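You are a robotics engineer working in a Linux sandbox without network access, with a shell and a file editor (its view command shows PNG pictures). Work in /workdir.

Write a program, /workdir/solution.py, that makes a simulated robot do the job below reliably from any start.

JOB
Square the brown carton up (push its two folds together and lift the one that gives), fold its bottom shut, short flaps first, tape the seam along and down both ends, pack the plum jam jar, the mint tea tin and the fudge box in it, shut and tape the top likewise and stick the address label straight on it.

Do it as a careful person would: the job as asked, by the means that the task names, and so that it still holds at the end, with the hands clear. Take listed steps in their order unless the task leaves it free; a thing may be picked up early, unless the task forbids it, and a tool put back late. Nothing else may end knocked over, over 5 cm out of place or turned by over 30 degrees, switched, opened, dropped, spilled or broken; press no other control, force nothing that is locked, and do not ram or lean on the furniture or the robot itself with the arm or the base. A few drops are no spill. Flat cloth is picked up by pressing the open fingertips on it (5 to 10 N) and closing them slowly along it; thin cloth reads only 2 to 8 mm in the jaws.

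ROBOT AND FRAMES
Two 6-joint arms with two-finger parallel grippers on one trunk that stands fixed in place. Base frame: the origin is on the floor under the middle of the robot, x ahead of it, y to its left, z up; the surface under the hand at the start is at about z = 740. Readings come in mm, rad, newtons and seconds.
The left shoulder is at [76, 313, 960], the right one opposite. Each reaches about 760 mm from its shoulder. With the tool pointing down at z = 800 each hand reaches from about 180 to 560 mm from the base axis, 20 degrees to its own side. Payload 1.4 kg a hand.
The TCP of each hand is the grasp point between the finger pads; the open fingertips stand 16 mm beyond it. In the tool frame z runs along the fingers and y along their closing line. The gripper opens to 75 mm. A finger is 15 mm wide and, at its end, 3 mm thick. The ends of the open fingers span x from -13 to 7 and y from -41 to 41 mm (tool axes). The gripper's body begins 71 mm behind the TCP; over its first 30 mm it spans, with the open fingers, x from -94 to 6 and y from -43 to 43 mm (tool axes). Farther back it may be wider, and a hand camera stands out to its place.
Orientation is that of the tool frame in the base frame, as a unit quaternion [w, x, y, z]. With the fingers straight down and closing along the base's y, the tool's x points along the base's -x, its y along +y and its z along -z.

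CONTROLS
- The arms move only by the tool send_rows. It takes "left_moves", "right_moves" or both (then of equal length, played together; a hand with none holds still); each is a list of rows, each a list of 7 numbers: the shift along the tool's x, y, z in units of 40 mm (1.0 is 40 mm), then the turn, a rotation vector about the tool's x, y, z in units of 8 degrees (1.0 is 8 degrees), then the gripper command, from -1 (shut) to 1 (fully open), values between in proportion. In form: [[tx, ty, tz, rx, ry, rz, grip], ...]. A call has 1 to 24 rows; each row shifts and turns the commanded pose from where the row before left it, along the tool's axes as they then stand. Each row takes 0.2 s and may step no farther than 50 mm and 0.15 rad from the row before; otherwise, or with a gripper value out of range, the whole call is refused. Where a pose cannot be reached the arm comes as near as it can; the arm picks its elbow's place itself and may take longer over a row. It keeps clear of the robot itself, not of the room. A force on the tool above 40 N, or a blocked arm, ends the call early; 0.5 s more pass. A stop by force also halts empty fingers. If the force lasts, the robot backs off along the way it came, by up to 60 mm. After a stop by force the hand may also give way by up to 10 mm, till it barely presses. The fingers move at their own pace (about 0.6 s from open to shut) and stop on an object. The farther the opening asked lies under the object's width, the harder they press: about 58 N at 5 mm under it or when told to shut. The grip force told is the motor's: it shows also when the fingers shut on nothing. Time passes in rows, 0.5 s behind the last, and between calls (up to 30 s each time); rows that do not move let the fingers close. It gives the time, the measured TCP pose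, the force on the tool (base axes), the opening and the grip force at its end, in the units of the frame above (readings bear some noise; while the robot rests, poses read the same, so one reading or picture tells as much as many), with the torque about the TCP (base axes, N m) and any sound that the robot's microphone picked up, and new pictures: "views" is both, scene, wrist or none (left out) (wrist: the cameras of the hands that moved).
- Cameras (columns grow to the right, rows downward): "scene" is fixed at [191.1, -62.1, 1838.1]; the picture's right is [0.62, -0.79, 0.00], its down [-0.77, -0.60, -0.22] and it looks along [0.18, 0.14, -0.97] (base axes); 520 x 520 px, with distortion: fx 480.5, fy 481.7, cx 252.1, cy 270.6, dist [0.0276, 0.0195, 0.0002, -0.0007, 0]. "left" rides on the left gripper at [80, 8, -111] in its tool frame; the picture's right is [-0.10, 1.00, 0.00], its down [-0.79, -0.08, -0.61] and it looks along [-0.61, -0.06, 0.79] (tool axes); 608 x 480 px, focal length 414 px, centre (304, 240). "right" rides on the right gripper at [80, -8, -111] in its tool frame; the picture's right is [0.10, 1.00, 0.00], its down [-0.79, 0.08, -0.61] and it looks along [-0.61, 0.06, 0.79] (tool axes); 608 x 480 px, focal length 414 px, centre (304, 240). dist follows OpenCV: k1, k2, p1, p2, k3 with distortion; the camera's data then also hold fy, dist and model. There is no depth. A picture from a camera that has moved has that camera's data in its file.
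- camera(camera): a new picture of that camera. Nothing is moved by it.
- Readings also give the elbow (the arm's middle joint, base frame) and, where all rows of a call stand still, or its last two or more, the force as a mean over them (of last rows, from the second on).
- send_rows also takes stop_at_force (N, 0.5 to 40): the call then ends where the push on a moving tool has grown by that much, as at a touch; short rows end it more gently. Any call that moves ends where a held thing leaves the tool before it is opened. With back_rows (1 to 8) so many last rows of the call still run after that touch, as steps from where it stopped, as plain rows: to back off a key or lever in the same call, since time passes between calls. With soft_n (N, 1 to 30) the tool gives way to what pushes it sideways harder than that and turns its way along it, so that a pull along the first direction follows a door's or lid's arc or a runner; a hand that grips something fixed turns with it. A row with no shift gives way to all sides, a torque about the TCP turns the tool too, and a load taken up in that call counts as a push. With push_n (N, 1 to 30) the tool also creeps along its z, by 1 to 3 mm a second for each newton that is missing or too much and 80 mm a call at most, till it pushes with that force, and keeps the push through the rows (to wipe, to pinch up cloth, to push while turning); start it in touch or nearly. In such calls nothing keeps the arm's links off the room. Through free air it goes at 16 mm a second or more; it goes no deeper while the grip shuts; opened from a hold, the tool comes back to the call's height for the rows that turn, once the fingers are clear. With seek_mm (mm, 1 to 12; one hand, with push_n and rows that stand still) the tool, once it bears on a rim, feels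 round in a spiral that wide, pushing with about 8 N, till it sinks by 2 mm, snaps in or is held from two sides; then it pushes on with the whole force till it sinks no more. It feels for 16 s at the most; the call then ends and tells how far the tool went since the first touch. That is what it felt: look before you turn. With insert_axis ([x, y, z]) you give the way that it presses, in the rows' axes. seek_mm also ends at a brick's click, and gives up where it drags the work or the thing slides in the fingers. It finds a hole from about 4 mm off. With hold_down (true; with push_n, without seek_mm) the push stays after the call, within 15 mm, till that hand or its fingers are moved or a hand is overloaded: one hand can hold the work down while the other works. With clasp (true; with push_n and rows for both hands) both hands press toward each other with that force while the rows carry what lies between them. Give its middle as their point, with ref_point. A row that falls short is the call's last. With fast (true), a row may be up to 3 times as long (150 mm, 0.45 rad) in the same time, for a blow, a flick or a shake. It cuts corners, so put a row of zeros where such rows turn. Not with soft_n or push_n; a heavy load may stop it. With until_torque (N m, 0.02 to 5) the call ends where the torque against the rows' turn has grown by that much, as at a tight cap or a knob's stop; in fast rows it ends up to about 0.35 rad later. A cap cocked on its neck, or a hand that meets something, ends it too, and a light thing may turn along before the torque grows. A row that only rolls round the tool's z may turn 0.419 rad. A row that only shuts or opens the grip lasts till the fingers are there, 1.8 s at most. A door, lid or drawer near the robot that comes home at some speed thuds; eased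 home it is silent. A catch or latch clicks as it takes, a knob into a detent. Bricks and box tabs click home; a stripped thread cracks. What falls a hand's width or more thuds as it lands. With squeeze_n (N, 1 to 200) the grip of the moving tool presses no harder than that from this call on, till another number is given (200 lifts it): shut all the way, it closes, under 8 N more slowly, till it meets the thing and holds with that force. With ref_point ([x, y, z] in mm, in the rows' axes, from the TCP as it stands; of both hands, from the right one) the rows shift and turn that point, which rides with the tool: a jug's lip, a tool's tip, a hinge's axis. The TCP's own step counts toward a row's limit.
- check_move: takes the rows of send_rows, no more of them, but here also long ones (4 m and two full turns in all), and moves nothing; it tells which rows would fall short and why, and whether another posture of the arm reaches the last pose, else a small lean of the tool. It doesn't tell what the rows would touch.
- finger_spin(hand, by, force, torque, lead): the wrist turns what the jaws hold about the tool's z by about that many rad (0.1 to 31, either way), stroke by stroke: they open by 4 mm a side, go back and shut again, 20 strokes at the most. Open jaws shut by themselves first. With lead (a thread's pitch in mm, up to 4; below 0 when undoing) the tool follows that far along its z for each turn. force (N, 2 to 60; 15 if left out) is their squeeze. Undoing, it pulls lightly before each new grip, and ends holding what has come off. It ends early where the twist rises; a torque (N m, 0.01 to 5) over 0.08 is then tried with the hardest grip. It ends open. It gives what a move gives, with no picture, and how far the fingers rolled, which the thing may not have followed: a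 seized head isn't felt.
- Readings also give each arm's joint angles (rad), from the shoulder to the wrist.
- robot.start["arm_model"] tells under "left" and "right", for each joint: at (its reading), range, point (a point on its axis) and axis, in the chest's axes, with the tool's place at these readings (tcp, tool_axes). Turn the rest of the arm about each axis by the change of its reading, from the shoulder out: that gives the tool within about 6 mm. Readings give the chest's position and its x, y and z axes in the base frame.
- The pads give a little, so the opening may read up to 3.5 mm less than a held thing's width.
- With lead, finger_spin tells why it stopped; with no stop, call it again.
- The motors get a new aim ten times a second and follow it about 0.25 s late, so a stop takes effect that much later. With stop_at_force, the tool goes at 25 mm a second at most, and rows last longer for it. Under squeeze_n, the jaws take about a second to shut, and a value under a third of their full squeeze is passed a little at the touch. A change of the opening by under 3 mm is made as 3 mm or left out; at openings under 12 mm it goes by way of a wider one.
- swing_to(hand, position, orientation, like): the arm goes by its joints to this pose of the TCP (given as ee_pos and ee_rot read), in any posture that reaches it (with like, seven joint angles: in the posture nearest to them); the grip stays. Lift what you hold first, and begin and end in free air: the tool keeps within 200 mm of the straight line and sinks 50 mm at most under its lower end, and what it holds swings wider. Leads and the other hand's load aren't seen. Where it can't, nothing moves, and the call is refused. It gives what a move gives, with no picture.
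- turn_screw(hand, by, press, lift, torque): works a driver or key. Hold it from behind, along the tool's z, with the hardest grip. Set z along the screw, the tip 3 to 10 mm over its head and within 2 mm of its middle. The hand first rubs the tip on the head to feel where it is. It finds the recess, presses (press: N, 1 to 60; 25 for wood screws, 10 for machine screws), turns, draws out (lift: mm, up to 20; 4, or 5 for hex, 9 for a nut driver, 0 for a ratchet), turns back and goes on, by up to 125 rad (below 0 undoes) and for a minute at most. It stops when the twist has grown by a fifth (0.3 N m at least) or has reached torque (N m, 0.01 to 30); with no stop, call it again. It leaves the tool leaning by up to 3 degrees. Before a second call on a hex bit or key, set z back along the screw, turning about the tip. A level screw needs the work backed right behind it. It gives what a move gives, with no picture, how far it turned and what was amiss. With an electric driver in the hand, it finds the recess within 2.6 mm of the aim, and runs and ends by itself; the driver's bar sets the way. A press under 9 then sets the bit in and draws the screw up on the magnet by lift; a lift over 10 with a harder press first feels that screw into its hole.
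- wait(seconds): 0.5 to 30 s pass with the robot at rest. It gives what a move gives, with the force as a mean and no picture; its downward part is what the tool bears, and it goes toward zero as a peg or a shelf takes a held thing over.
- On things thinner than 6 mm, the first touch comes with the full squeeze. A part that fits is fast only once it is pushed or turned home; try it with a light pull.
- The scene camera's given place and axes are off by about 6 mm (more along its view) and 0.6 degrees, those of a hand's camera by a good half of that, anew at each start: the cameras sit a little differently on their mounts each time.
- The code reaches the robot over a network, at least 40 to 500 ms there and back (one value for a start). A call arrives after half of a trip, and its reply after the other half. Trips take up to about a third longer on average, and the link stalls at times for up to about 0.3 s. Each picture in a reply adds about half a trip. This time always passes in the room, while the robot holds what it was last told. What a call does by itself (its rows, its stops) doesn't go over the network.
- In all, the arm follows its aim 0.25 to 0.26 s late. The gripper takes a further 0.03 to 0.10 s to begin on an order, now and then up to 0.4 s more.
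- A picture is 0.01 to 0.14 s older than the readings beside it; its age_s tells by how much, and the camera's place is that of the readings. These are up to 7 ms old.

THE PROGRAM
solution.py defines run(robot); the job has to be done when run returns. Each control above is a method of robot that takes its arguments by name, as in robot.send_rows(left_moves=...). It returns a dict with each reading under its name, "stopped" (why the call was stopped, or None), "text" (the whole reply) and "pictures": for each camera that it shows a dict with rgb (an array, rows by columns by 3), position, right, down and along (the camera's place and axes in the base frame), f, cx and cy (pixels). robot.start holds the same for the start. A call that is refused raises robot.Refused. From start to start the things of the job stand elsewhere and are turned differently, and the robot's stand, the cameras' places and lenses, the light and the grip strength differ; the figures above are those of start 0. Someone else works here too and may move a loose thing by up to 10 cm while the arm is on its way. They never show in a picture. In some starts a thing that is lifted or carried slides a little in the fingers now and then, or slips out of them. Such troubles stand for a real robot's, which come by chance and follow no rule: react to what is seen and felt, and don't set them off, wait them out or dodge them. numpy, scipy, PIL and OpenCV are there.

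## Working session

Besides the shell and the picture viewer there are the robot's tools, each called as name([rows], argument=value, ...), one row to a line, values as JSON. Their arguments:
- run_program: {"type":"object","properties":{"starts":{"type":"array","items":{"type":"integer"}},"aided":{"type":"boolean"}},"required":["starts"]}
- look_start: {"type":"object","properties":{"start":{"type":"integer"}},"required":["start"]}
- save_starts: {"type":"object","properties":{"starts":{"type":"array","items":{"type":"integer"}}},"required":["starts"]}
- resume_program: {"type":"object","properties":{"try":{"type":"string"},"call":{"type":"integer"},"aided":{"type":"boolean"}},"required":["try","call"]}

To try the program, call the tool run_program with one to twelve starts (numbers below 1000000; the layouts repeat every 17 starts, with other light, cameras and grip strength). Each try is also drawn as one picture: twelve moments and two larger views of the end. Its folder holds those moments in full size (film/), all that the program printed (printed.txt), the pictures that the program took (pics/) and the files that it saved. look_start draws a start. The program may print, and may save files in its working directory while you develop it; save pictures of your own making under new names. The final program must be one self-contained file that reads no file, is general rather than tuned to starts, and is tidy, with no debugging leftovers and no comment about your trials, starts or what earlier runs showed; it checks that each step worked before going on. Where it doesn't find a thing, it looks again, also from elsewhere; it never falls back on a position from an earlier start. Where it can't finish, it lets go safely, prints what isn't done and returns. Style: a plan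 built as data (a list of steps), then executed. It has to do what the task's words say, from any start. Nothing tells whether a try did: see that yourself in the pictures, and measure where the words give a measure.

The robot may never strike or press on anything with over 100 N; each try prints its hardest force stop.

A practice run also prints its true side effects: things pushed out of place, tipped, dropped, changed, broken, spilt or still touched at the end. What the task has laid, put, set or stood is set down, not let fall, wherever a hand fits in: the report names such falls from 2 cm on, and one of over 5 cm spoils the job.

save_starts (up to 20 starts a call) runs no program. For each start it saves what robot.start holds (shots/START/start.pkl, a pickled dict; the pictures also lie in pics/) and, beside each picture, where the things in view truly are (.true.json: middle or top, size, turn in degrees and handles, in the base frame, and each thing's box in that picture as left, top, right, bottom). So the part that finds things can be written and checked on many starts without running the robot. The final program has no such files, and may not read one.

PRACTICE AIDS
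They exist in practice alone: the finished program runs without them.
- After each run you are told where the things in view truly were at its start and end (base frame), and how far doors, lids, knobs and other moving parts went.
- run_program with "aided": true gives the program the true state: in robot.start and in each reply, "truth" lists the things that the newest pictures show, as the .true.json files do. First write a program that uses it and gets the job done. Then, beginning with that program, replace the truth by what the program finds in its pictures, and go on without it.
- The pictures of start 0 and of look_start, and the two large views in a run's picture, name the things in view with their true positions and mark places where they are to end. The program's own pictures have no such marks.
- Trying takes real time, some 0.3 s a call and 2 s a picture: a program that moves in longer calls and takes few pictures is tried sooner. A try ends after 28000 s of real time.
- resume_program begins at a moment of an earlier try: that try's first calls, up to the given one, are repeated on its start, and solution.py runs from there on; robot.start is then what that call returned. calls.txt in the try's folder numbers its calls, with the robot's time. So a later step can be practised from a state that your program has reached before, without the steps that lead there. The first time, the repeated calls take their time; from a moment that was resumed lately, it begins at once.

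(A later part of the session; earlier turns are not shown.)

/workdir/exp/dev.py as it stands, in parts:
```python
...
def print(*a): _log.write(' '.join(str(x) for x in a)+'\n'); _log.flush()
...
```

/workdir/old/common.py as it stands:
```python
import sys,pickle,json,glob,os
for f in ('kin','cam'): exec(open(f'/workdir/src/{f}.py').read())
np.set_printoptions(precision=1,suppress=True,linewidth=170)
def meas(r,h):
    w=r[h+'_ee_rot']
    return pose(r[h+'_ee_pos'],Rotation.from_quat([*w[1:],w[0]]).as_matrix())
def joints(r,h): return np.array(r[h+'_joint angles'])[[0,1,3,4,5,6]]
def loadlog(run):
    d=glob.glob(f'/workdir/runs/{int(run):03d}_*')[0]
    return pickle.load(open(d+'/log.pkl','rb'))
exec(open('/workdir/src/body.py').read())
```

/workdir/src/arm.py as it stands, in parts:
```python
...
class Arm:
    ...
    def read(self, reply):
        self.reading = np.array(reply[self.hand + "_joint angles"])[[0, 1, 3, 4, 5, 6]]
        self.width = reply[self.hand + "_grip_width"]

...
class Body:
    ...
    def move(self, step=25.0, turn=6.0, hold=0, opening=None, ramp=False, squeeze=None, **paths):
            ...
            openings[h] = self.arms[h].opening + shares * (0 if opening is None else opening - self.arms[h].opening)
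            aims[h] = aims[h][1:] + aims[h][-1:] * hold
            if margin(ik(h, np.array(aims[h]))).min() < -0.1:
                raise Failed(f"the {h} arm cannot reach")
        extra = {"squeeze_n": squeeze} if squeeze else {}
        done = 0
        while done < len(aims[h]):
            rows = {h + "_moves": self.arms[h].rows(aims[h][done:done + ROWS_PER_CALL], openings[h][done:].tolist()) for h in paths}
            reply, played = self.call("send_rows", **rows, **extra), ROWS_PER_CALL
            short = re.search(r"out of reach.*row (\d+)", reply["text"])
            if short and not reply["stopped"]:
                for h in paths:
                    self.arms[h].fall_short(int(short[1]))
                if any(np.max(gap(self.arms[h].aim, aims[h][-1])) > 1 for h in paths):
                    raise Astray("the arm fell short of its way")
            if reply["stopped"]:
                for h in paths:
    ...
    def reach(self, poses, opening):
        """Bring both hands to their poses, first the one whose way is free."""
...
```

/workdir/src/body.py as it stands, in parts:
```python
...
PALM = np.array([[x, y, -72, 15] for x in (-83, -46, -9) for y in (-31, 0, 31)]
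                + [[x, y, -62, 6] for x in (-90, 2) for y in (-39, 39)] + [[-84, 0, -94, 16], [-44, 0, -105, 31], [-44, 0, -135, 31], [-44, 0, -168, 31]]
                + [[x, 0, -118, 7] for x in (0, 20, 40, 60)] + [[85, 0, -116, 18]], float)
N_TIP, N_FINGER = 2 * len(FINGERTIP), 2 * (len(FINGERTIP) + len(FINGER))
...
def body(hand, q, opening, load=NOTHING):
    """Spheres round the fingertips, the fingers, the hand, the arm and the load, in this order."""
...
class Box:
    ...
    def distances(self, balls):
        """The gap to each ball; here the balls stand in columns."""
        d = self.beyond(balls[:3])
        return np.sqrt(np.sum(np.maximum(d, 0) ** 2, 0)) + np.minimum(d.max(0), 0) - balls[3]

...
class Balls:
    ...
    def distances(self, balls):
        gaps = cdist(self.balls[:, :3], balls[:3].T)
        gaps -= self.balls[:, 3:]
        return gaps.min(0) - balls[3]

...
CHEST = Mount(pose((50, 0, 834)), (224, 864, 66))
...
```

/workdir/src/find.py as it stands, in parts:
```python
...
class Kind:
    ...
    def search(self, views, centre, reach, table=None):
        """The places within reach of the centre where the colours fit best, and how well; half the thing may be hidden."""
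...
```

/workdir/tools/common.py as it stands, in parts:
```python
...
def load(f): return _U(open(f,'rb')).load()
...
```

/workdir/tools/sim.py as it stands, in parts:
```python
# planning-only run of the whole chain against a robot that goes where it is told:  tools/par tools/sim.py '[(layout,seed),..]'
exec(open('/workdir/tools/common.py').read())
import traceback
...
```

```bash
cd /workdir && cat src/job.py
```

```text
# ---------------------------------------------------------------- the job

class Job(Body):
    """The robot, and what it has seen of the things and done with them."""

    def __init__(self, robot):
        super().__init__(robot)
        self.places, self.kinds, self.dropped, self.taping_places = {}, dict(KINDS), set(), {}
        self.goods = {goods.name: goods for goods in goods_to_pack()}
        self.points = self.carton = self.seen = self.seen_at = self.gun_home = self.tray_home = self.label = self.label_hold = self.trouble = self.left = None
        self.gun_in_hand, self.strip_laid = GUN_AS_TAKEN, False

    def level(self, name, place):
        """The height that a thing stands at: the tray's floor or the table."""
        if name in self.goods and "tray" in self.places:
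            return TABLE + 4 * np.all(abs(apply(inv(self.frame("tray")), vec(*place[:2], 0))[:2]) < (95, 80))
        return TABLE

    def frame(self, name):
        return flat(*self.places[name], self.level(name, self.places[name])) @ self.kinds[name].rest

    def put(self, name, place):
        """Note where a thing stands; what is in the tray goes along with it."""
        for item in (tray_load(self, place) if name == "tray" and name in self.places else {name: place}).items():
            self.note(*item)

    def note(self, name, place):
        self.places[name] = place
        F = self.frame(name)
        if name == "table":
            self.table = np.float32(apply(F, TABLE_OUTLINE)[:, :2])
        else:
            self.things[name] = [Balls(placed(lying_gun(place), GUN_BALLS))] if name == "gun" else KINDS[name].shapes(F)
        if name == "feeder":
            self.things["label"] = [Box(F @ pose(LABEL_OUTLINE.mean(0)), (*LABEL, 8))]

    def lose(self, arm):
        """What has slipped from a hand is taken to lie under it till it is seen."""
        if arm.holds in self.goods or arm.holds == "gun":
            self.dropped.add(arm.holds)
            self.put(arm.holds, vec(*arm.tip[:2], self.places[arm.holds][2]))
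        arm.unload()

    def aside(self):
        """How the places of work shift and turn where the table does not reach across the robot's middle."""
        shifts = np.outer(np.arange(0, 221, 10), (-0.1, -1, -0.11))
        return shifts[np.argmax(np.minimum(self.on_table(shifts + (470, 20, 0)), 150))]

    def expect(self, carton):
        self.carton, self.things["carton"] = carton, carton.shapes()

    def back_off(self, hand):
        """Withdraw a hand from whatever it has come near to."""
        arm = self.arms[hand]
        if not arm.holds and self.room(hand, arm.q, arm.width) < 15:
            ways = unit(np.array([Z, -arm.pose[:3, 2], Z - arm.pose[:3, 2]]))
            q = ik(hand, shifted(arm.pose, ways[:, None] * vec(15, 30, 45)[:, None]))
            room = self.room(hand, q, arm.width).sum(1) - 999 * (margin(q).min(1) < 0)
            self.move(step=10, **{hand: shifted(arm.pose, 45 * ways[room.argmax()])})


def places_near(job, wish, *ranges):
    return nearest(grid(*ranges).T, wish, (1, 1, 2.5)) + job.aside()


def work_zone(job):
    return lying(vec(450, 30, -10) + job.aside(), 2).shapes() + shut(vec(480, 20, -15) + job.aside(), True).shapes()


def tray_is_clear(job):
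    return tray_room(job, job.places["tray"], work_zone(job)) > 20


def clear_tray_away(job):
    """A tray that stands where the carton is worked on is drawn aside, to where the goods can still be reached."""
    def plan(place):
        plan_dragging(job, place)
        job.worth += min(tray_room(job, place, [*zone, *job.shapes(("table", *tray_load(job, place)))]), 80) / 20
        with imagining(job, place, job.carton):
            for goods in job.goods.values():
                F = job.frame(goods.name)
                job.best_of(lambda hand: plan_moving(job, hand, goods, F, shifted(F, 90 * Z)), zip(HANDS), 1)

    if not tray_is_clear(job):
        find(job, "tray")
        zone = work_zone(job)
        job.tray_home = job.places["tray"] if job.tray_home is None else job.tray_home
        places = job.places["tray"] + grid(range(-100, 221, 20), range(-300, 301, 25), range(-45, 46, 15)).T
        places = sorted(places, key=lambda place: min(norm((place - arm_base(hand))[:2]) for hand in HANDS))
        drag_tray(job, job.best_place((place for place in places if tray_room(job, place, zone) > 45), plan, 20))


def tray_is_home(job):
    return job.tray_home is None or np.all(gap(flat(*job.tray_home), flat(*job.places["tray"])) < vec(25, 12))


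def tray_can_go_home(job):
    return tray_is_home(job) or can(plan_dragging, job, job.tray_home)


def make_way_for_tray(job):
    """The carton lags behind the hands, so it is best led farther than it has to go."""
    def lets_tray_by(place):
        carton = shut(place, True)
        with imagining(job, job.places["tray"], carton):
            return (can(job.need_room, carton.shapes(), 20) and tray_room(job, job.tray_home, carton.shapes()) > 25
                    and can(plan_dragging, job, job.tray_home))

    if not tray_can_go_home(job):
        here = vec(*job.carton.T[:2, 3], wrap(bearing(job.carton.T[:, 0]), 180))
        places = nearest(here + grid(range(-160, 41, 20), range(-160, 161, 20), range(-45, 46, 15)).T, here, (1, 1, 2))
        ample = (place for place in places if lets_tray_by(place) and lets_tray_by(0.7 * place + 0.3 * here))
        shift_carton(job, itertools.chain(ample, filter(lets_tray_by, places)))


def put_tray_back(job):
    if not tray_is_home(job):
        drag_tray(job, job.tray_home)
        find(job, "tray")


def plan_squaring(job, place, drifts=((10, 5, 0), (2, 14, -2))):
    """All that is done to the lying carton; it creeps a little meanwhile."""
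    if job.carton.shear < LOOSE:
        plan_loosening(job, lying(place, 2))
    plan_pushing(job, lying(place + (6, 0, 0), 12))
    for drift in drifts:
        plan_setting(job, lying(place + drift, 50))
    plan_standing_up(job, lying(place + (4, 8, -5), 92), (place[0], 50, -10) + job.aside())


def lies_well(job):
    return can(plan_squaring, job, job.carton.base(), [(6, 6, 0), (0, 6, -1)])


def spare(job, plan, *args):
    """How much reach and room a plan has to spare; 0 is plenty."""
    job.worth = 0
    return job.worth if can(plan, job, *args) else -np.inf


def lying_places(job):
    places = places_near(job, (440, 45, -12), range(365, 501, 15), range(-40, 185, 11), range(-36, 21, 8))
    return (place for place in places if can(job.need_room, lying(place, 2).shapes() + lying(place, FULLY_BENT).shapes(), 4))


def draw_carton_near(job):
    def plan(place):
        plan_squaring(job, place)
        plan_slide(job, job.carton, place)

    here = spare(job, plan_squaring, job.carton.base())
    if here < -7:
        place = job.best_place(lying_places(job), plan, 16)
        if spare(job, plan_squaring, place) > here + 1.5:
            slide(job, place)


def make_loose(job):
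    if job.carton.shear < LOOSE:
        loosen(job)


def make_square(job):
    """A half open carton that has crept out of its place is first drawn back by its flap."""
    def plan(place):
        plan_setting(job, lying(place, shear))
        plan_standing_up(job, lying(place, 92), (place[0], 50, -10) + job.aside())
        return plan_swinging(job, job.carton, lying_pose(place, shear), 0)

    shear = job.carton.shear
    if not can(plan_setting, job, job.carton):
        place = job.best_place(lying_places(job), plan, 6)
        carry_by_flap(job, *plan(place), lying(place, shear))
        see_carton(job)
    set_square(job)


def shut(place, below):
    return Carton(upright(place, below), 90, [48, 90, 48, 90] + [90 * below] * 4)


def taping_places(job, below):
    """Where the carton is best taped, standing on its open flaps or on its bottom; a good place has good ones round it."""
    if below not in job.taping_places:
        axes = range(395, 546, 15), range(-30, 96, 25), range(-32, 1, 6)
        places = grid(*axes).T + job.aside()
        cartons = [shut(place, below) for place in places]
        worths = np.maximum([spare(job, plan_gun_run, c) if can(need_footing, job, c) else -5 for c in cartons], -5)
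        around = uniform_filter(worths.reshape([len(axis) for axis in axes]), 3, mode="nearest").ravel() - worths
        hopes = worths + around / 2 - norm((places - job.aside() - (470, 20, -15)) / (400, 150, 25))
        first = np.argsort(-hopes)[:16]
        worths = around[first] / 2 + [spare(job, plan_taping, cartons[k]) if worths[k] > -5 else -np.inf for k in first]
        job.taping_places[below] = places[first[np.argsort(-worths)]][:np.isfinite(worths).sum()]
    return job.taping_places[below]


def stand_carton_up(job):
    places = [*taping_places(job, False)[:6], *places_near(job, (430, 40, -10), range(390, 481, 30), range(10, 101, 30), (-20, 0, 20))]
    place = job.best_place(places, lambda place: plan_standing_up(job, job.carton, place), 3)
    carry_by_flap(job, *plan_standing_up(job, job.carton, place), Carton(upright(place), job.carton.shear))


def bring_to_gun(job):
    places, here = taping_places(job, job.carton.taped), spare(job, plan_taping, job.carton)
    if here < -2 and len(places) and spare(job, plan_taping, shut(places[0], job.carton.taped)) > here + 1:
        shift_carton(job, places)


def packing_places(job):
    def plan(job, place):
        carton = Carton(upright(place, True), 90, [0] * 4 + [90] * 4)
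        job.need_room(carton.shapes(), 15)
        for goods in job.goods.values():
            job.best_of(lambda hand, grasp: plan_put_in(job, hand, goods, carton, grasp), itertools.product(HANDS, goods.grasps), 1)

    places = [*taping_places(job, True)[:6], *places_near(job, (450, 30, -15), range(410, 491, 20), (10, 30, 50), (-20, -10))]
    return list(itertools.islice((place for place in places if can(plan, job, place)), 8))


def make_way(job):
    if job.carton.flaps[[0, 2]].max() > 4.5:
        spread_long_flaps(job)


def fold_short_flap(job, k):
    if not can(fold_flap, job, k):
        see_carton(job)
        spread_long_flaps(job)
        see_carton(job)
        fold_flap(job, k)


def fold_second_long_flap(job):
    k, held = sorted((0, 2), key=lambda k: job.carton.flaps[k])
    if can(plan_long_flap, job, job.carton, held, [k]):
        fold_long_flap(job, held, [k])
    else:
        fold_flap(job, k)


def tape(job):
    """After a pass that fails the gun is laid down, to be grasped anew."""
    job.strip_laid = False
    try:
        if not job.holder("gun"):
            take_gun(job)
        tape_seam(job)
    except Failed:
        if job.holder("gun"):
            attempt(job, "lay the tape gun down", put_gun_down)
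        raise


def stick_label(job):
    if not job.holder("label"):
        peel_label(job)
    lay_label(job)
    press_label(job)


def clear_hands(job):
    for hand in HANDS * 3:
        if not can(job.park, hand):
            can(job.back_off, hand)


Step = collections.namedtuple("Step", "what do look done", defaults=(None, None))
TRIES = 7


def closing(end):
    """The steps that shut and tape the end of the carton that is up."""
    return [
        Step(f"fold the {end}'s near short flap", lambda job: fold_short_flap(job, 3), see_carton, lambda job: job.carton.flaps[3] > 35),
        Step(f"crease the {end}'s near short flap", lambda job: crease_flap(job, 3), see_carton, lambda job: job.carton.flaps[3] > 72),
        Step(f"fold the {end}'s far short flap", lambda job: fold_short_flap(job, 1), see_carton, lambda job: job.carton.flaps[1] > 35),
        Step(f"fold the {end}'s first long flap", lambda job: fold_long_flap(job, 1, (0, 2)), see_carton,
             lambda job: job.carton.flaps[[0, 2]].max() > 35 and job.carton.flaps[1] > 72),
        Step(f"fold the {end}'s second long flap", fold_second_long_flap, see_carton, lambda job: job.carton.flaps[[0, 2]].min() > 35),
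        Step(f"bring the {end} within the tape gun's reach", bring_to_gun, see_carton, lambda job: can(plan_taping, job, job.carton)),
        Step(f"tape the {end}", tape, see_tape, lambda job: job.strip_laid),
        Step("lay the tape gun down", put_gun_down, None, lambda job: not job.holder("gun")),
    ]


PLAN = [
    Step("look round", survey),
    Step("find the things", find_things),
    Step("make room for the work", clear_tray_away, lambda job: job.tray_home is None or find(job, "tray"), tray_is_clear),
    Step("draw the flat carton within reach", draw_carton_near, see_carton, lies_well),
    Step("lift the fold that gives", make_loose, see_carton, lambda job: job.carton.shear > 35 or job.carton.shear >= LOOSE and lies_well(job)),
    Step("push the folds together", push_folds, see_carton, lambda job: job.carton.shear > 35),
    Step("set the carton square", make_square, see_carton, lambda job: job.carton.shear > 76),
    Step("stand the carton bottom up", stand_carton_up, see_carton, lambda job: job.carton.T[2, 2] > 0.9),
    *closing("bottom"),
    Step("turn the carton on its end", lambda job: turn_on_end(job, packing_places(job)), see_carton,
         lambda job: job.carton.T[2, 2] < 0.5 or job.carton.taped),
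    Step("turn the carton open end up", lambda job: turn_open_end_up(job, packing_places(job)), see_carton, lambda job: job.carton.taped),
    Step("spread flaps that lean in", make_way, see_carton, lambda job: True),
    *[Step(f"pack the {name}", lambda job, name=name: pack(job, name), see_carton, lambda job, name=name: job.goods[name].packed)
      for name in (FUDGE, JAR, TIN)],
    *closing("top"),
    Step("put the tape gun back", put_gun_back, lambda job: find(job, "gun"), gun_is_home),
    Step("stick the label on", stick_label),
    Step("make way for the tray", make_way_for_tray, see_carton, tray_can_go_home),
    Step("put the tray back", put_tray_back, None, tray_is_home),
    Step("take the hands away", clear_hands, see_carton),
]


def attempt(job, what, action):
    """Gives what went wrong, if anything did."""
    try:
        action(job)
    except (Failed, job.robot.Refused, ValueError, LookupError, cv2.error) as error:
        print(f"trouble as I {what}: {error}")
        for hand in HANDS:
            with contextlib.suppress(Failed, job.robot.Refused):
                job.back_off(hand)
        return str(error)
    return None


def works(job, step):
    """Try a step and look at the outcome; one with no check has worked when nothing went wrong in it."""
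    job.trouble = attempt(job, step.what, step.do)
    if step.look and all(attempt(job, "look at the work", step.look) for _ in range(2)):
        raise Failed("I cannot see how the work stands")
    return step.done(job) if step.done else not job.trouble


def carry_out(job, steps):
    """Do each step till it is seen to have worked; where a failure has undone the steps before, go back to them."""
    n, failures = 0, collections.Counter()
    while n < len(steps):
        job.left = steps[n:]
        if works(job, steps[n]):
            n += 1
            continue
        failures[n] += 1
        if failures[n] == TRIES:
            raise Failed(job.trouble or "it did not work")
        while n and steps[n - 1].done and not steps[n - 1].done(job):
            n -= 1


def leave_off(job):
    """Set down what the hands hold and take them away."""
    for hand in HANDS:
        held = job.arms[hand].holds
        if held in job.goods:
            attempt(job, "set the goods back", lambda job: set_back(job, hand, job.goods[held]))
        elif held:
            attempt(job, f"put the {held} down", put_gun_down if held == "gun" else lay_label)
    if job.gun_home is not None and not job.holder("gun") and not gun_is_home(job):
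        attempt(job, "put the tape gun back", put_gun_back)
    attempt(job, "put the tray back", put_tray_back)
    attempt(job, "take the hands away", clear_hands)


def run(robot):
    job = Job(robot)
    try:
        carry_out(job, PLAN)
        print("The carton is packed, taped and labelled.")
    except Failed as error:
        leave_off(job)
        print(f"I could not {job.left[0].what}: {error}. Not done: {'; '.join(step.what for step in job.left)}.")
```

```bash
cd /workdir && awk 'NR>=46 && NR<=135 {printf "%s:%s%s ", $1,$2,substr($4,1,2)}' runs/111_start406/calls.txt; echo; ls runs/111_start406/pics | head -4; grep -n "^-- [2-5] " -A6 runs/112_start406/out.txt | head -50
```

```text
46:79.5se 47:79.6ca 48:79.9ca 49:88.5ca 50:119.3se 51:120.4se 52:120.5ca 53:120.8ca 54:121.0ca 55:123.9se 56:124.0ca 57:127.0se 58:127.2ca 59:136.8se 60:141.2se 61:146.7se 62:147.8se 63:150.0se 64:153.9se 65:159.0se 66:159.1ca 67:159.4ca 68:159.6ca 69:162.9se 70:163.0ca 71:165.4se 72:165.5ca 73:176.8se 74:181.9se 75:185.8se 76:188.1se 77:192.1se 78:197.6se 79:198.5se 80:198.6ca 81:198.9ca 82:199.1ca 83:202.5se 84:202.6ca 85:205.0se 86:205.2ca 87:212.3se 88:217.4se 89:218.7se 90:219.7se 91:220.8se 92:222.6se 93:224.4se 94:226.3se 95:229.8se 96:230.6sw 97:235.5se 98:236.4sw 99:236.5ca 100:236.8ca 101:237.1ca 102:240.4se 103:240.7ca 104:243.7se 105:243.8ca 106:249.8se 107:254.4se 108:255.7se 109:256.7se 110:257.8se 111:259.5se 112:261.3se 113:263.2se 114:266.7se 115:267.5sw 116:273.2se 117:274.0se 118:274.9sw 119:275.0ca 120:275.2ca 121:275.5ca 122:278.8se 123:278.9ca 124:281.3se 125:281.4ca 126:288.9se 127:293.4se 128:294.7se 129:295.7se 130:296.8se 131:298.6se 132:300.4se 133:302.3se 134:305.8se 135:306.6sw 
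000_left.json
000_left.png
000_right.json
000_right.png
8:-- 2 make room for the work
9:-- 3 draw the flat carton within reach
10-     72 [409 16 746] y-90 sh2 [0 0 0 0]
11:-- 3 draw the flat carton within reach
12-     85 [433 25 746] y-90 sh2 [0 0 0 0]
13-== mark 4 call 85 t 207.4 real 306
14:-- 4 lift the fold that gives
15-     felt 2.3 4.3
16-     111 [445 33 756] y-90 sh9 [0 0 0 0]
17-== mark 5 call 111 t 265.8 real 386
18:-- 5 push the folds together
19-     felt 1.9
20-     137 [453 62 801] y-90 sh50 [0 0 0 0]
21-== mark 6 call 137 t 329.4 real 475
22--- 6 set the carton square
23-     felt 2.3
24-     163 [460 90 818] y-90 sh94 [0 0 0 0]
```

View /workdir/runs/111_start406/film.png

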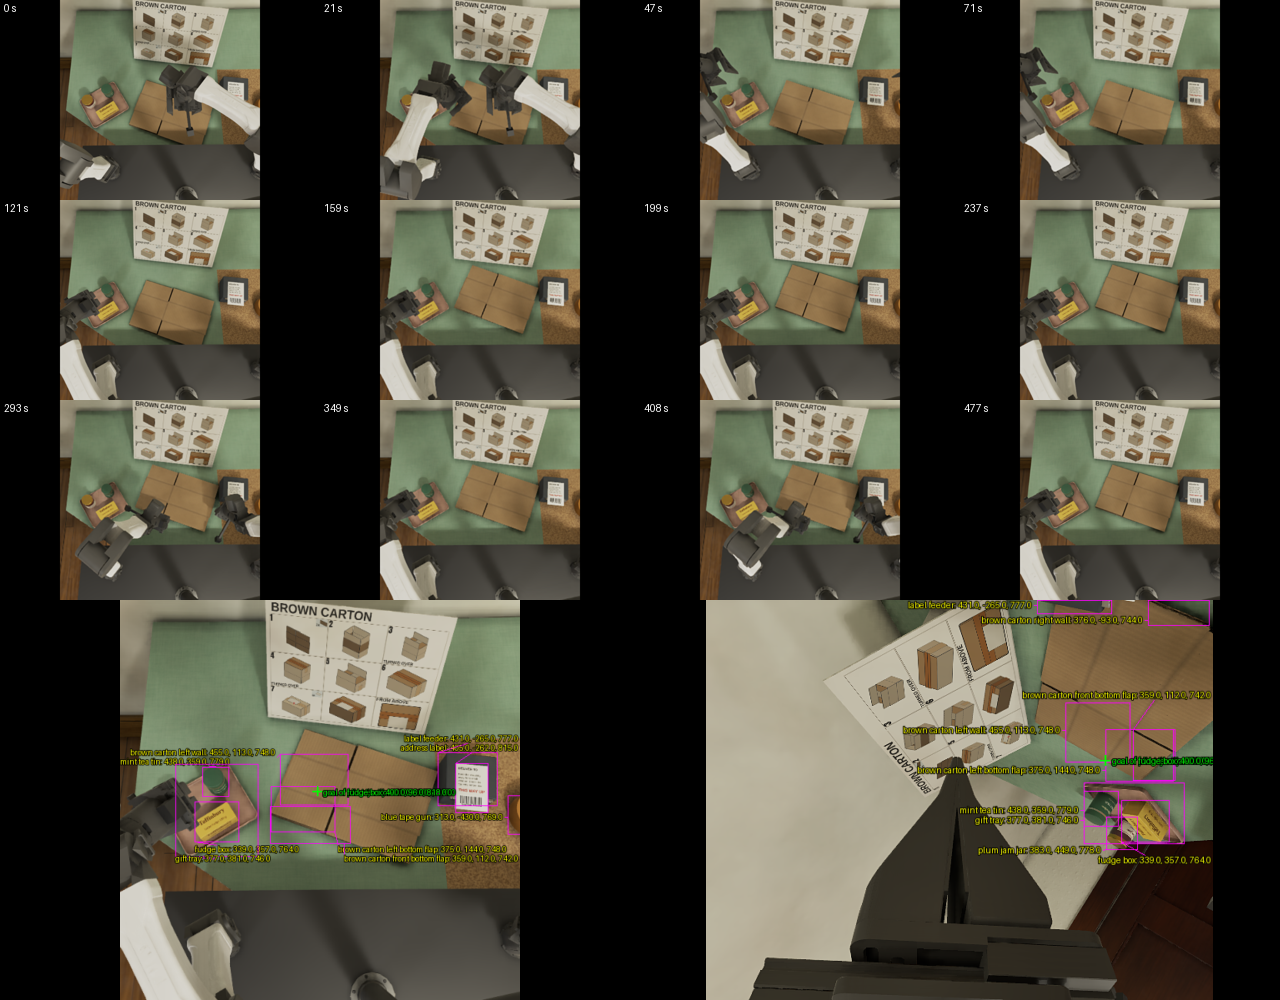

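```bash
cd /workdir && cat > solution.py <<'E'
def run(robot):
    print(robot.start["text"][:900])
E
```

```text
(no output)
```

resume_program(try="111_start406", call=92)

```text
start 406: the program ran to its end; ended at 223 s after 0 calls; force stops 0; side effects: none; picture: runs/113_start406/film.png
truly, at the start (base frame, mm): brown carton middle [354.0, 110.0, 742.0], turned -110.0 degrees; plum jam jar middle [383.0, 449.0, 778.0], turned -59.0 degrees; brown carton inside top [312.0, 126.0, 818.0], turned -110.0 degrees; mint tea tin middle [438.0, 359.0, 779.0], turned -59.0 degrees; fudge box middle [339.0, 357.0, 764.0], turned -57.0 degrees; address label middle [405.0, -262.0, 815.0], turned -97.0 degrees; brown carton back wall middle [303.0, -31.0, 751.0], turned to 178.0 degrees (shut 90.0, open 0.0); brown carton back bottom flap middle [219.0, 0.0, 751.0], turned to 0.0 degrees (shut 90.0, open 0.0); brown carton back top flap middle [386.0, -61.0, 751.0], turned to 0.0 degrees (shut 90.0, open 0.0); brown carton front bottom flap middle [270.0, 141.0, 742.0], turned to 0.0 degrees (shut 90.0, open 0.0); brown carton left wall middle [366.0, 143.0, 748.0], turned to 2.0 degrees (shut 90.0, open 0.0); brown carton left bottom flap middle [286.0, 172.0, 748.0], turned to 0.0 degrees (shut 90.0, open 0.0); brown carton front top flap middle [437.0, 80.0, 742.0], turned to 0.0 degrees (shut 90.0, open 0.0); brown carton left top flap middle [446.0, 114.0, 748.0], turned to 0.0 degrees (shut 90.0, open 0.0); gift tray middle [377.0, 381.0, 746.0], turned -59.0 degrees; label feeder middle [431.0, -265.0, 777.0], turned -97.0 degrees
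truly, at the end (base frame, mm): brown carton middle [442.0, 81.0, 742.0], turned -111.0 degrees; plum jam jar middle [383.0, 449.0, 778.0], turned -59.0 degrees; brown carton inside top [400.0, 96.0, 818.0], turned -111.0 degrees; mint tea tin middle [438.0, 359.0, 779.0], turned -59.0 degrees; fudge box middle [339.0, 357.0, 764.0], turned -57.0 degrees; address label middle [405.0, -262.0, 815.0], turned -97.0 degrees; brown carton front bottom flap middle [359.0, 112.0, 742.0], turned to 0.0 degrees (shut 90.0, open 0.0); brown carton left bottom flap middle [375.0, 144.0, 748.0], turned to 0.0 degrees (shut 90.0, open 0.0); brown carton right wall middle [376.0, -93.0, 744.0], turned to 2.0 degrees (shut 90.0, open 0.0); brown carton right bottom flap middle [297.0, -62.0, 744.0], turned to -0.0 degrees (shut 90.0, open 0.0); brown carton back wall middle [389.0, -60.0, 751.0], turned to 178.0 degrees (shut 90.0, open 0.0); brown carton back bottom flap middle [306.0, -28.0, 751.0], turned to 0.0 degrees (shut 90.0, open 0.0); label feeder middle [431.0, -265.0, 777.0], turned -97.0 degrees; brown carton left wall middle [455.0, 113.0, 748.0], turned to 2.0 degrees (shut 90.0, open 0.0); brown carton back top flap middle [472.0, -91.0, 751.0], turned to 0.0 degrees (shut 90.0, open 0.0); brown carton front top flap middle [525.0, 49.0, 742.0], turned to 0.0 degrees (shut 90.0, open 0.0)
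truly, parts that move: brown carton back wall turns from 90 (shut) to 0 (open) degrees: 178 at the start, 178 to 178 on the way, 178 at the end; brown carton back bottom flap turns from 90 (shut) to 0 (open) degrees: 0 at the start, 0 to 0 on the way, 0 at the end; brown carton back top flap turns from 90 (shut) to 0 (open) degrees: 0 at the start, 0 to 0 on the way, 0 at the end; brown carton front bottom flap turns from 90 (shut) to 0 (open) degrees: 0 at the start, 0 to 0 on the way, 0 at the end; brown carton left wall turns from 90 (shut) to 0 (open) degrees: 2 at the start, 2 to 2 on the way, 2 at the end; brown carton left bottom flap turns from 90 (shut) to 0 (open) degrees: 0 at the start, 0 to 0 on the way, 0 at the end; brown carton front top flap turns from 90 (shut) to 0 (open) degrees: 0 at the start, 0 to 0 on the way, 0 at the end; brown carton left top flap turns from 90 (shut) to 0 (open) degrees: 0 at the start, 0 to 0 on the way, 0 at the end
time_s: 222.6
left_ee_pos: [300.5, 107.5, 763.7]
left_ee_rot: [0.274, 0.814, 0.513, -0.011]
left_contact_force: [-2.8, 3.2, 8.9]
left_moment: [0.05, 0.09, -0.07]
left_grip_width: 0.0
left_grip_force: 34.2
left_joint angles: [0.716, 0.288, 0.0, 2.684, -0.36, 1.396, -1.253]
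left_elbow: [131.8, 238.1, 1212.9]
right_ee_pos: [322.9, -167.2, 753.9]
right_ee_rot: [0.279, 0.217, 0.925, 0.139]
right_contact_force: [-1.4, -1.3, 4.9]
right_moment: [0.03, -0.01, 0.02]
right_grip_width: 0.0
right_grip_force: 34.6
right_joint angles: [0.417, 0.326, 0.0, 2.77, -0.581, 1.679, 0.843]
right_elbow: [156.1, -258.1, 1210.1]
right hand out of reach, approached as far as the arm can: row 5 (row 5: the arm would meet the robot's body; short by 4.0 mm and 0.017 rad)
left joints allow a turn about the tool's z of: [0.698, -1.745]
right joints allow a turn about the tool's z of: [1.222, 0.0]
chest position: [-0.2,
```

```bash
cd /workdir && tools/b exp/all.py; cat src/body.py; sed -n 1,200p src/kin.py | grep -n "LOW\|HIGH\|def \|^[A-Z_, ]* = " | head -50; grep -l "would meet" runs/*/out.txt | wc -l; grep -h "would meet" runs/*/out.txt | sed 's/.*NOTE [0-9]* //' | cut -c1-150 | sed 's/[0-9.]\+/N/g' | sort | uniq -c
```

```text
# ---------------------------------------------------------------- shapes and clearance

TABLE = 740.0
OPEN = 75.0
TIP = vec(-3.0, 0.0, 16.0)
TOE = vec(5.0, 0.0, 15.0)  # the corner of the fingers' ends on the camera's side
FINGERTIP = np.array([  # x, y beyond the pad, z, radius
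    [-10, 1.5, 13, 3], [4, 1.5, 13, 3], [-15, 3, 4, 4], [-6, 3, 4, 4], [3, 3, 4, 4]], float)
FINGER = np.array([
    [-22, 5, -7, 6], [-11, 5, -7, 6], [1, 5, -7, 6], [-33, 8, -21, 8], [-17, 8, -21, 8], [-1, 8, -21, 8],
    [-50, 10, -37, 10], [-27, 10, -37, 10], [-3, 10, -37, 10], [-86, 12, -54, 13], [-60, 12, -54, 13],
    [-33, 12, -54, 13], [-6, 12, -54, 13], [3, 20, -54, 5], [3, 15, -38, 4]], float)
PALM = np.array([[x, y, -72, 15] for x in (-83, -46, -9) for y in (-31, 0, 31)]
                + [[x, y, -62, 6] for x in (-90, 2) for y in (-39, 39)] + [[-84, 0, -94, 16], [-44, 0, -105, 31], [-44, 0, -135, 31], [-44, 0, -168, 31]]
                + [[x, 0, -118, 7] for x in (0, 20, 40, 60)] + [[85, 0, -116, 18]], float)
N_TIP, N_FINGER = 2 * len(FINGERTIP), 2 * (len(FINGERTIP) + len(FINGER))
LINK_RADII = vec(38, 36, 30, 36, 36, 32, 32, 34, 38, 42, 48, 40, 40, 50, 50)
NOTHING = np.zeros((0, 4))


YAW, LEAN, TWIST = grid(range(-180, 180, 15), range(0, 91, 10), range(-180, 180, 20))
YAW, LEAN, TWIST = (a[(LEAN > 0) | (YAW == 0)] for a in (YAW, LEAN, TWIST))
ATTITUDES = down(YAW, LEAN, TWIST - YAW)


def tip_at(p, R):
    """The tool pose that puts the middle of the fingers' ends at p."""
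    return pose(np.asarray(p, float) - R @ TIP, R)


def overhang(normal, R):
    """How far the corners of the shut fingers' ends stand out against a surface's normal."""
    return np.sum(np.abs(np.sum(R * normal[..., None], -2)) * vec(9, 3, 0), -1, keepdims=True)


def touch_at(p, normal, R):
    """The tool pose in which the shut fingers' ends just touch a surface at p."""
    return tip_at(p + normal * overhang(normal, R), R)


def toes(p, towards, slant, lean, side):
    """Poses with the toe at p, the fingers' flat slanting towards a direction, and the fingers leaning across it."""
    R = axes_zx(towards * sin(slant)[:, None] - Z * cos(slant)[:, None], side[:, None] * np.cross(Z, towards)) @ ry(-lean)
    return pose(p - R @ TOE, R)


def hand_balls(opening):
    jaws = [(part + vec(0, opening / 2, 0, 0)) * vec(1, s, 1, 1) for part in (FINGERTIP, FINGER) for s in (1, -1)]
    return np.vstack(jaws + [PALM])


def placed(T, balls):
    p = balls[:, :3] @ np.swapaxes(T[..., :3, :3], -1, -2) + T[..., None, :3, 3]
    return np.concatenate([p, np.broadcast_to(balls[:, 3:], p.shape[:-1] + (1,))], -1)


def body(hand, q, opening, load=NOTHING):
    """Spheres round the fingertips, the fingers, the hand, the arm and the load, in this order."""
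    T, p, a = chain(hand, q)
    p, a = np.moveaxis(p, -2, 0), np.moveaxis(a, -2, 0)
    ahead = -SIDE[hand] * a[4]
    pts = [p[4] + ahead * 50, p[4] + ahead * 72, (p[3] + p[4]) / 2, p[3] + a[3] * 15, p[3] - a[3] * 15]
    pts += [p[3] + (p[2] - p[3]) * s for s in (0.15, 0.32, 0.5, 0.7, 0.85, 1.0)]
    pts += [p[2] + (p[1] - p[2]) * s for s in (0.3, 0.6, 1.0)] + [p[0] - 40 * Z]
    pts = np.stack(pts, -2)
    links = np.concatenate([pts, np.broadcast_to(LINK_RADII[:, None], pts.shape[:-1] + (1,))], -1)
    return np.concatenate([placed(T, hand_balls(opening)), links, placed(T, load)], -2)


def bulky(balls):
    """The robot keeps its arms' links farther from each other than they need to be."""
    return balls + np.interp(balls[..., 3:], (20, 30, 38, 42), (4, 10, 12, 28)) * vec(0, 0, 0, 1)


class Box:
    def __init__(self, T, size):
        self.T, self.half = T, np.asarray(size, float) / 2

    def bounds(self):
        return self.T[:3, 3] + np.outer((-1, 1), np.abs(self.T[:3, :3]) @ self.half)

    def beyond(self, points):
        return np.abs(self.T[:3, :3].T @ (points - self.T[:3, 3:])) - self.half[:, None]

    def distances(self, balls):
        """The gap to each ball; here the balls stand in columns."""
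        d = self.beyond(balls[:3])
        return np.sqrt(np.sum(np.maximum(d, 0) ** 2, 0)) + np.minimum(d.max(0), 0) - balls[3]

    def crossings(self, start, d):
        return np.sort([(-self.half - start) / d, (self.half - start) / d], 0)

    def hides(self, points, eye):
        d = (eye - points) @ self.T[:3, :3] + 1e-9
        near, far = self.crossings(apply(inv(self.T), points), d)
        return np.maximum(near.max(-1), 3 / norm(d)) < np.minimum(far.min(-1), 1)


class Cylinder(Box):
    def beyond(self, points):
        x, y, z = self.T[:3, :3].T @ (points - self.T[:3, 3:])
        return np.array([np.hypot(x, y), np.abs(z)]) - self.half[1:, None]

    def crossings(self, start, d):
        p, v = start[:, :2], d[:, :2]
        middle = -np.sum(p * v, 1) / np.sum(v * v, 1)
        width = np.sqrt(np.maximum((self.half[0] - 1) ** 2 - norm(p + middle[:, None] * v) ** 2, 0)) / norm(v)
        return np.stack([(middle - width, middle + width), super().crossings(start, d)[..., 2]], -1)


class Balls:
    def __init__(self, balls):
        self.balls = balls

    def bounds(self):
        return np.min(self.balls[:, :3] - self.balls[:, 3:], 0), np.max(self.balls[:, :3] + self.balls[:, 3:], 0)

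    def distances(self, balls):
        gaps = cdist(self.balls[:, :3], balls[:3].T)
        gaps -= self.balls[:, 3:]
        return gaps.min(0) - balls[3]

    def hides(self, points, eye):
        d, centres = unit(points - eye), self.balls[:, :3] - eye
        depth = np.clip(d @ centres.T, 0, norm(points - eye)[:, None] - 3)
        return (norm(centres - depth[..., None] * d[:, None]) < self.balls[:, 3]).any(-1)


class Mount(Box):
    """A part that carries the arms; their thick roots do not count against it."""

    def distances(self, balls):
        return super().distances(balls) + 500 * (balls[3] >= 40)


def standing(T, size, foot=TABLE):
    """A box that stands where T does."""
    return Box(pose((T[0, 3], T[1, 3], foot + size[2] / 2), T[:3, :3]), size)


def clearance(balls, shapes, far=50.0):
    """The least gap between each set of balls and the shapes, where it is under far."""
    columns = np.ascontiguousarray(balls.reshape(-1, 4).T)
    lows, highs = columns[:3] - columns[3] - far, columns[:3] + columns[3] + far
    lowest, highest, gaps = lows.min(1), highs.max(1), np.full(columns.shape[1], far)
    for shape in shapes:
        low, high = shape.bounds()
        if np.all(lowest < high) and np.all(highest > low):
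            near = np.flatnonzero(np.all((lows < high[:, None]) & (highs > low[:, None]), 0))
            gaps[near] = np.minimum(gaps[near], shape.distances(columns[:, near]))
    return gaps.reshape(balls.shape[:-1]).min(-1)


LATTICE = grid(np.linspace(-1, 1, 7), (-1, 1), np.linspace(-1, 1, 4)).T
CHEST = Mount(pose((50, 0, 834)), (224, 864, 66))
TRUNK = [CHEST, Box(pose((-35, 0, 1200)), (40, 40, 800)), *(Mount(pose((65, y, 935)), (110, 110, 150)) for y in (-300, 300))]
TABLETOP = Box(pose((500, 0, TABLE - 100)), (3000, 3000, 200))


# ---------------------------------------------------------------- paths

def between(a, b, step=0.04):
    return np.linspace(a, b, int(np.abs(b - a).max() / step) + 2)


def find_path(start, goal, room, rng):
    """Joint waypoints from start to goal; room tells for postures how much clearance they have to spare."""
    ends = np.minimum(room(np.array([start, goal])), 0) - 1.5

    def free(a, b):
        q = between(a, b)
        allowed = [slack * np.clip(1.5 - np.abs(q - end).max(1) / 0.25, 0, 1) for end, slack in zip((start, goal), ends)]
        return np.all(room(q) >= np.minimum(*allowed))

    trees = [[(start, None)], [(goal, None)]]
    path = [start, goal] if free(start, goal) else None
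    for n in range(2500):
        if path:
            break
        grown, far = trees[n % 2], trees[1 - n % 2]
        aim = start + (goal - start) * rng.random() + rng.normal(0, 0.25 + n / 1500, 6) - vec(0, 0.2, 0.1, 0, 0, 0)
        near = min(grown, key=lambda node: norm(node[0] - aim))
        aim = near[0] + (aim - near[0]) * min(1, rng.uniform(0.15, 0.9) / norm(aim - near[0]))
        aim = np.clip(aim, np.maximum(LOW, vec(-9, -9, 0.5, -9, -9, -9)) + 0.12, HIGH - 0.12)
        if not free(near[0], aim):
            continue
        grown.append((aim, near))
        meet = min(far, key=lambda node: norm(node[0] - aim))
        if free(aim, meet[0]):
            halves = [[], []]
            for half, node in zip(halves, (grown[-1], meet)[::-1 if n % 2 else 1]):
                while node:
                    half.append(node[0])
                    node = node[1]
            path = halves[0][::-1] + halves[1]
    if not path:
        raise Blocked("no free way for the arm")
    short = [path[0]]
    while len(path) > 1:
        path = path[next((k for k in range(len(path) - 1, 1, -1) if free(path[0], path[k])), 1):]
        short.append(path[0])
    return short
14:X, Y, Z = np.eye(3)
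15:HANDS = ("left", "right")
16:OTHER = {"left": "right", "right": "left"}
17:FINGERS_DOWN = np.diag([-1.0, 1.0, -1.0])
32:def can(plan, *args):
39:def vec(*a):
43:def norm(v):
47:def unit(v):
52:def sin(deg):
56:def cos(deg):
60:def bearing(v):
64:def wrap(deg, period=360.0):
68:def about(k, rad):
72:    R = np.zeros(np.shape(rad) + (3, 3))
79:def rx(deg):
83:def ry(deg):
87:def rz(deg):
91:def rotvec(R):
95:def from_rotvec(deg):
99:def pose(p=(0, 0, 0), R=np.eye(3)):
101:    T = np.zeros(np.broadcast_shapes(p.shape[:-1], R.shape[:-2]) + (4, 4))
106:def flat(x, y, yaw=0.0, z=0.0):
110:def inv(T):
114:def apply(T, p):
118:def shifted(T, d):
122:def blend(A, B, s):
127:def gap(A, B):
132:def turned(R):
136:def axes_zx(z, x):
142:def down(yaw=0.0, lean=0.0, roll=0.0):
147:def grid(*values):
154:def nearest(options, wish, scale=1.0):
160:SIDE = {"left": -1.0, "right": 1.0}
161:LOW = vec(-2.583, -1.536, 0.035, -1.536, 0.035, -2.059)
162:HIGH = vec(3.019, 2.059, 3.054, 1.536, 3.107, 2.059)
163:STIFFNESS = vec(80, 80, 80, 10, 10, 10)
164:UPPER, FORE, FORE_UP, WRIST, REACH, CRANK = 264.0, 245.0, 60.0, 74.0, 166.3, 44.0
165:TOOL_AT_ZERO = np.column_stack([-Z, Y, X])
166:BASE_SHIFT = {hand: np.zeros(3) for hand in HANDS}  # set by the calibration
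169:def arm_base(hand):
173:def chain(hand, q):
183:    R = R4 @ about(2, -s * (q[4] - np.pi / 2)) @ about(0, s * q[5]) @ TOOL_AT_ZERO
190:def fk(hand, q):
194:def ik(hand, T):
199:    M = about(2, -a) @ R @ TOOL_AT_ZERO.T
23
      1 left hand out of reach, approached as far as the arm can: row N (row N: the arm would meet the other arm; short by N mm and N rad)
     70 left hand out of reach, approached as far as the arm can: row N (row N: the arm would meet the robot's body; short by N mm and N rad)
      1 left hand would fall short: row N, N, N, N, N (row N: the arm would meet the robot's body; short by N mm and N rad; no clear posture reaches
      1 left hand would fall short: row N, N, N, N, N, N, N, N (row N: the arm would meet the robot's body; short by N mm and N rad; no clear pos
      4 right hand out of reach, approached as far as the arm can: row N (row N: the arm would meet the other arm; short by N mm and N rad)
     11 right hand out of reach, approached as far as the arm can: row N (row N: the arm would meet the robot's body; short by N mm and N rad)
      1 right hand would fall short: row N (row N: the arm would meet the robot's body; short by N mm and N rad; no clear posture reaches the last pose 
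      1 right hand would fall short: row N, N, N (row N: the arm would meet the robot's body; short by N mm and N rad; no clear posture reaches the la
      1 right hand would fall short: row N, N, N, N, N, N, N (row N: the arm would meet the robot's body; short by N mm and N rad; no clear postur
```

```bash
cd /workdir && cat tools/common.py | head -50; cat > /tmp/a.py <<'E'
exec(open('/workdir/tools/common.py').read())
import glob
def own(hand,q,w):
    b=body(hand,q,w); d=CHEST.distances(b.T); k=d.argmin(); return round(d[k],1),k,b[k].round()
print(own('right',np.array([0.417, 0.326, 2.77, -0.581, 1.679, 0.843]),0), N_TIP,N_FINGER,N_FINGER+len(PALM))
for f in sorted(glob.glob('/workdir/runs/*/log.pkl')):
    if 'would meet' not in open(f.replace('log.pkl','out.txt')).read(): continue
    L=pickle.load(open(f,'rb')); n=0
    for e in L:
        m=re.search(r"(\w+) hand out of reach.*?row (\d+).*body; short by (\S+) mm",e['r'].get('text',''))
        if m and e['name']=='send_rows' and n<2:
            n+=1; h=m[1]; q=np.array(e['r'][h+'_joint angles'])[[0,1,3,4,5,6]]
            print(f.split('/')[-2],e['n'],h[0],m[3],np.array2string(q,precision=2),*own(h,q,e['r'][h+'_grip_width']))
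E
python3 /tmp/a.py
```

```text
import sys,pickle,json,glob,os,time
_src=''.join(open('/workdir/'+f).read() for f in open('/workdir/src/ORDER').read().split())
exec(_src)
np.set_printoptions(precision=1,suppress=True,linewidth=170)
def meas(r,h):
    w=r[h+'_ee_rot']
    return pose(r[h+'_ee_pos'],Rotation.from_quat([*w[1:],w[0]]).as_matrix())
def joints(r,h): return np.array(r[h+'_joint angles'])[[0,1,3,4,5,6]]
def rundir(run):
    run=str(run); n,_,s=run.partition('_')
    return glob.glob(f'/workdir/runs/{int(n):03d}_'+(f'start{s}' if s else '*'))[0]
def loadlog(run): return pickle.load(open(rundir(run)+'/log.pkl','rb'))
def _cls(n): return globals()[n]
class _U(pickle.Unpickler):
    def persistent_load(s,p): return _cls
def load_state(run,name):
    d=_U(open(rundir(run)+f'/state_{name}.pkl','rb')).load()[1]
    BASE_SHIFT.update(d.get('_base',{h:np.zeros(3) for h in HANDS})); return d
def load(f): return _U(open(f,'rb')).load()
TRUTH=pickle.load(open('/workdir/tools/truth.pkl','rb'))
def offline(run,name):
    job=Job.__new__(Job); job.__dict__.update(dict(kinds=dict(KINDS),dropped=set()),**load_state(run,name)); job.worth=0; job.kinds=dict(KINDS)
    for g in goods_to_pack(): job.goods[g.name].way=g.way; job.goods[g.name].nudge=0
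    return job
def pic_view(job,path):
    from PIL import Image
    j=json.load(open(path[:-4]+'.json')); j['rgb']=np.array(Image.open(path).convert('RGB')); v=View(j); h=path[:-4].split('_')[-1]; v.tint=job.tints[h]
    if h=='scene': return v
    r=pickle.load(open('/workdir/shots/0/start.pkl','rb')); a=job.arms[h]; v.hand=h; v.held=inv(meas(r,h))@View(r['pictures'][h]).T
    v.reading=ik(h,shifted(v.T@inv(v.held),BASE_SHIFT[h])); v.T=fk(h,v.reading+a.offset)@v.held@a.mount; v.mask_jaws(OPEN)
    return v
def draw(im,v,segs,col=(255,0,0),S=1):
    for a,b in np.reshape(segs,(-1,2,3)):
        P=np.linspace(a,b,6); ok=apply(inv(v.T),P)[:,2]>20
        if ok.sum()>1: cv2.polylines(im,[(((v.project(P[ok])+.5)*S-.5)*16).astype(np.int32)],False,col,1,cv2.LINE_AA,4)
    return im
def box_edges(b):
    c=apply(b.T,grid((-1,1),(-1,1),(-1,1)).T*b.half)
    return np.array([(c[i],c[j]) for i in range(8) for j in range(i) if bin(i^j).count('1')==1])
def true_base(t):
    """place (x,y,yaw) of the flat carton's lower wall"""
    W={'brown carton':(0,0),'brown carton back wall':(0,-150),'brown carton left wall':(0,35),'brown carton right wall':(0,-185)}
    yaw=t['brown carton inside']['yaw']+90; n=[k for k in W if k in t][0]
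    return vec(*(np.array(t[n]['centre'][:2])-rz(yaw)[:2,:2]@W[n]),yaw)
def survey85(s):
    d=load_state(f'85_{s}','survey')
    for v in d['views']+[d['scene']]:
        if v.hand and not hasattr(v,'held'): v.held=inv(fk(v.hand,v.reading))@v.told
        v.mask=np.ones(v.rgb.shape[:2],np.uint8)
        if v.hand: v.mask_jaws(v.opening); v.mask_balls(v.covers[0].balls)
(np.float64(12.5), np.int64(61), array([ 193., -143.,  809.,   18.])) 10 40 62Traceback (most recent call last):
  File "/tmp/a.py", line 7, in <module>
    if 'would meet' not in open(f.replace('log.pkl','out.txt')).read(): continue
                           ~~~~^^^^^^^^^^^^^^^^^^^^^^^^^^^^^^^^
FileNotFoundError: [Errno 2] No such file or directory: '/workdir/runs/003_start16/out.txt'
```

```bash
cd /workdir && sed -i "s|if 'would meet' not in open(f.replace('log.pkl','out.txt')).read(): continue|if not os.path.exists(f.replace('log.pkl','out.txt')) or 'would meet' not in open(f.replace('log.pkl','out.txt')).read(): continue|" /tmp/a.py && python3 /tmp/a.py
```

```text
(np.float64(12.5), np.int64(61), array([ 193., -143.,  809.,   18.])) 10 40 62
035_start10 113 r 5.0 [ 1.42  0.89  1.95 -1.2   2.4  -1.1 ] 7.7 55 [149. 143. 906.  31.]
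091_start103 103 l 10.0 [ 1.07  0.04  2.77 -0.19  2.06 -1.46] 1.0 40 [178.  99. 845.  15.]
091_start103 104 l 5.0 [ 0.97  0.51  2.71 -0.69  2.02 -1.57] 1.4 56 [191. 109. 882.  31.]
091_start104 116 l 9.0 [ 0.93  0.59  2.62 -0.64  1.95 -1.61] 14.2 56 [207. 101. 869.  31.]
091_start104 124 l 9.0 [ 0.95  0.54  2.66 -0.62  1.96 -1.24] 7.6 56 [199. 104. 877.  31.]
091_start105 267 r 4.0 [ 1.81 -0.41  2.56 -0.47  2.2  -0.89] 145.8 61 [ 120.  -80. 1031.   18.]
091_start110 106 l 6.0 [ 1.01  0.69  2.5  -0.62  2.29 -0.97] 8.9 64 [197.  83. 884.  30.]
091_start110 107 l 11.0 [ 1.01  0.69  2.5  -0.62  2.29 -0.97] 8.9 64 [197.  83. 884.  30.]
091_start111 104 l 7.0 [ 0.89  0.67  2.69 -0.86  2.21 -1.12] 5.8 64 [193. 136. 885.  30.]
091_start111 113 l 8.0 [ 0.89  0.68  2.69 -0.89  2.22 -1.12] 4.2 64 [192. 137. 883.  30.]
091_start112 93 l 5.0 [ 1.02  0.74  2.34 -0.43  2.29 -0.98] 20.2 66 [191.  59. 915.  36.]
091_start112 101 l 9.0 [ 1.03  0.73  2.36 -0.44  2.29 -0.96] 17.7 66 [185.  63. 915.  36.]
091_start114 105 l 9.0 [ 0.96  0.66  2.59 -0.69  2.19 -0.87] 9.0 64 [196. 107. 887.  30.]
091_start114 106 l 12.0 [ 0.96  0.66  2.59 -0.69  2.19 -0.87] 9.0 64 [196. 107. 887.  30.]
091_start116 18 l 23.0 [ 1.84 -0.41  1.8   0.43  2.23 -0.29] 277.8 61 [  65.   90. 1163.   18.]
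091_start116 21 l 12.0 [ 1.86 -0.35  1.74  0.47  2.26 -0.11] 274.9 61 [  38.   75. 1160.   18.]
096_start120 115 l 5.0 [ 1.09  0.23  2.48  0.01  1.93 -0.92] 15.8 40 [193.  18. 857.  15.]
096_start120 121 l 6.0 [ 1.13  0.36  2.55 -0.2   1.95 -0.9 ] 1.9 55 [187.  60. 889.  31.]
097_start137 191 l 9.0 [ 0.85  0.55  2.74 -0.85  1.96 -1.72] 17.6 56 [209. 129. 878.  31.]
097_start151 124 l 7.0 [ 0.9   0.51  2.7  -0.73  1.98 -1.34] 17.0 56 [206. 115. 885.  31.]
097_start151 125 l 11.0 [ 0.9   0.51  2.71 -0.73  1.98 -1.34] 16.8 56 [206. 116. 885.  31.]
098_start162 79 r 3.0 [ 0.56  0.38  2.79 -0.74  1.76  1.08] 13.6 61 [194. -94. 811.  18.]
098_start162 98 r 3.0 [ 0.56  0.36  2.79 -0.72  1.76  1.09] 12.9 61 [193. -95. 812.  18.]
099_start184 123 l 7.0 [ 1.23  0.13  2.39  0.22  2.04 -0.56] 17.6 49 [171. -20. 889.   6.]
099_start184 128 l 8.0 [ 1.17  0.37  2.4  -0.    1.96 -0.61] 6.5 40 [183. -17. 838.  15.]
100_start201 212 l 10.0 [ 1.25  0.44  1.96  0.57  2.15 -0.81] 13.8 40 [187. -55. 881.  15.]
101_start201 217 l 7.0 [ 0.95  0.5   2.64 -0.51  2.08 -0.92] 8.8 56 [198. 103. 883.  31.]
101_start201 234 l 9.0 [ 0.98  0.59  2.51 -0.05  2.25 -1.48] 2.3 56 [195.  96. 866.  31.]
105_start219 86 r 3.0 [ 0.69  0.19  2.85 -0.66  2.11  0.93] 4.0 61 [ 184. -115.  804.   18.]
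105_start219 100 r 5.0 [ 0.68  0.18  2.91 -0.74  2.13  0.99] 6.7 61 [ 187. -115.  806.   18.]
110_start247 62 l 4.0 [-1.72 -0.19  2.33  1.3   1.6  -0.05] 35.5 5 [ 77. 405. 906.   3.]
110_start247 63 l 9.0 [-1.72 -0.19  2.33  1.3   1.6  -0.05] 35.3 5 [ 77. 404. 905.   3.]
```

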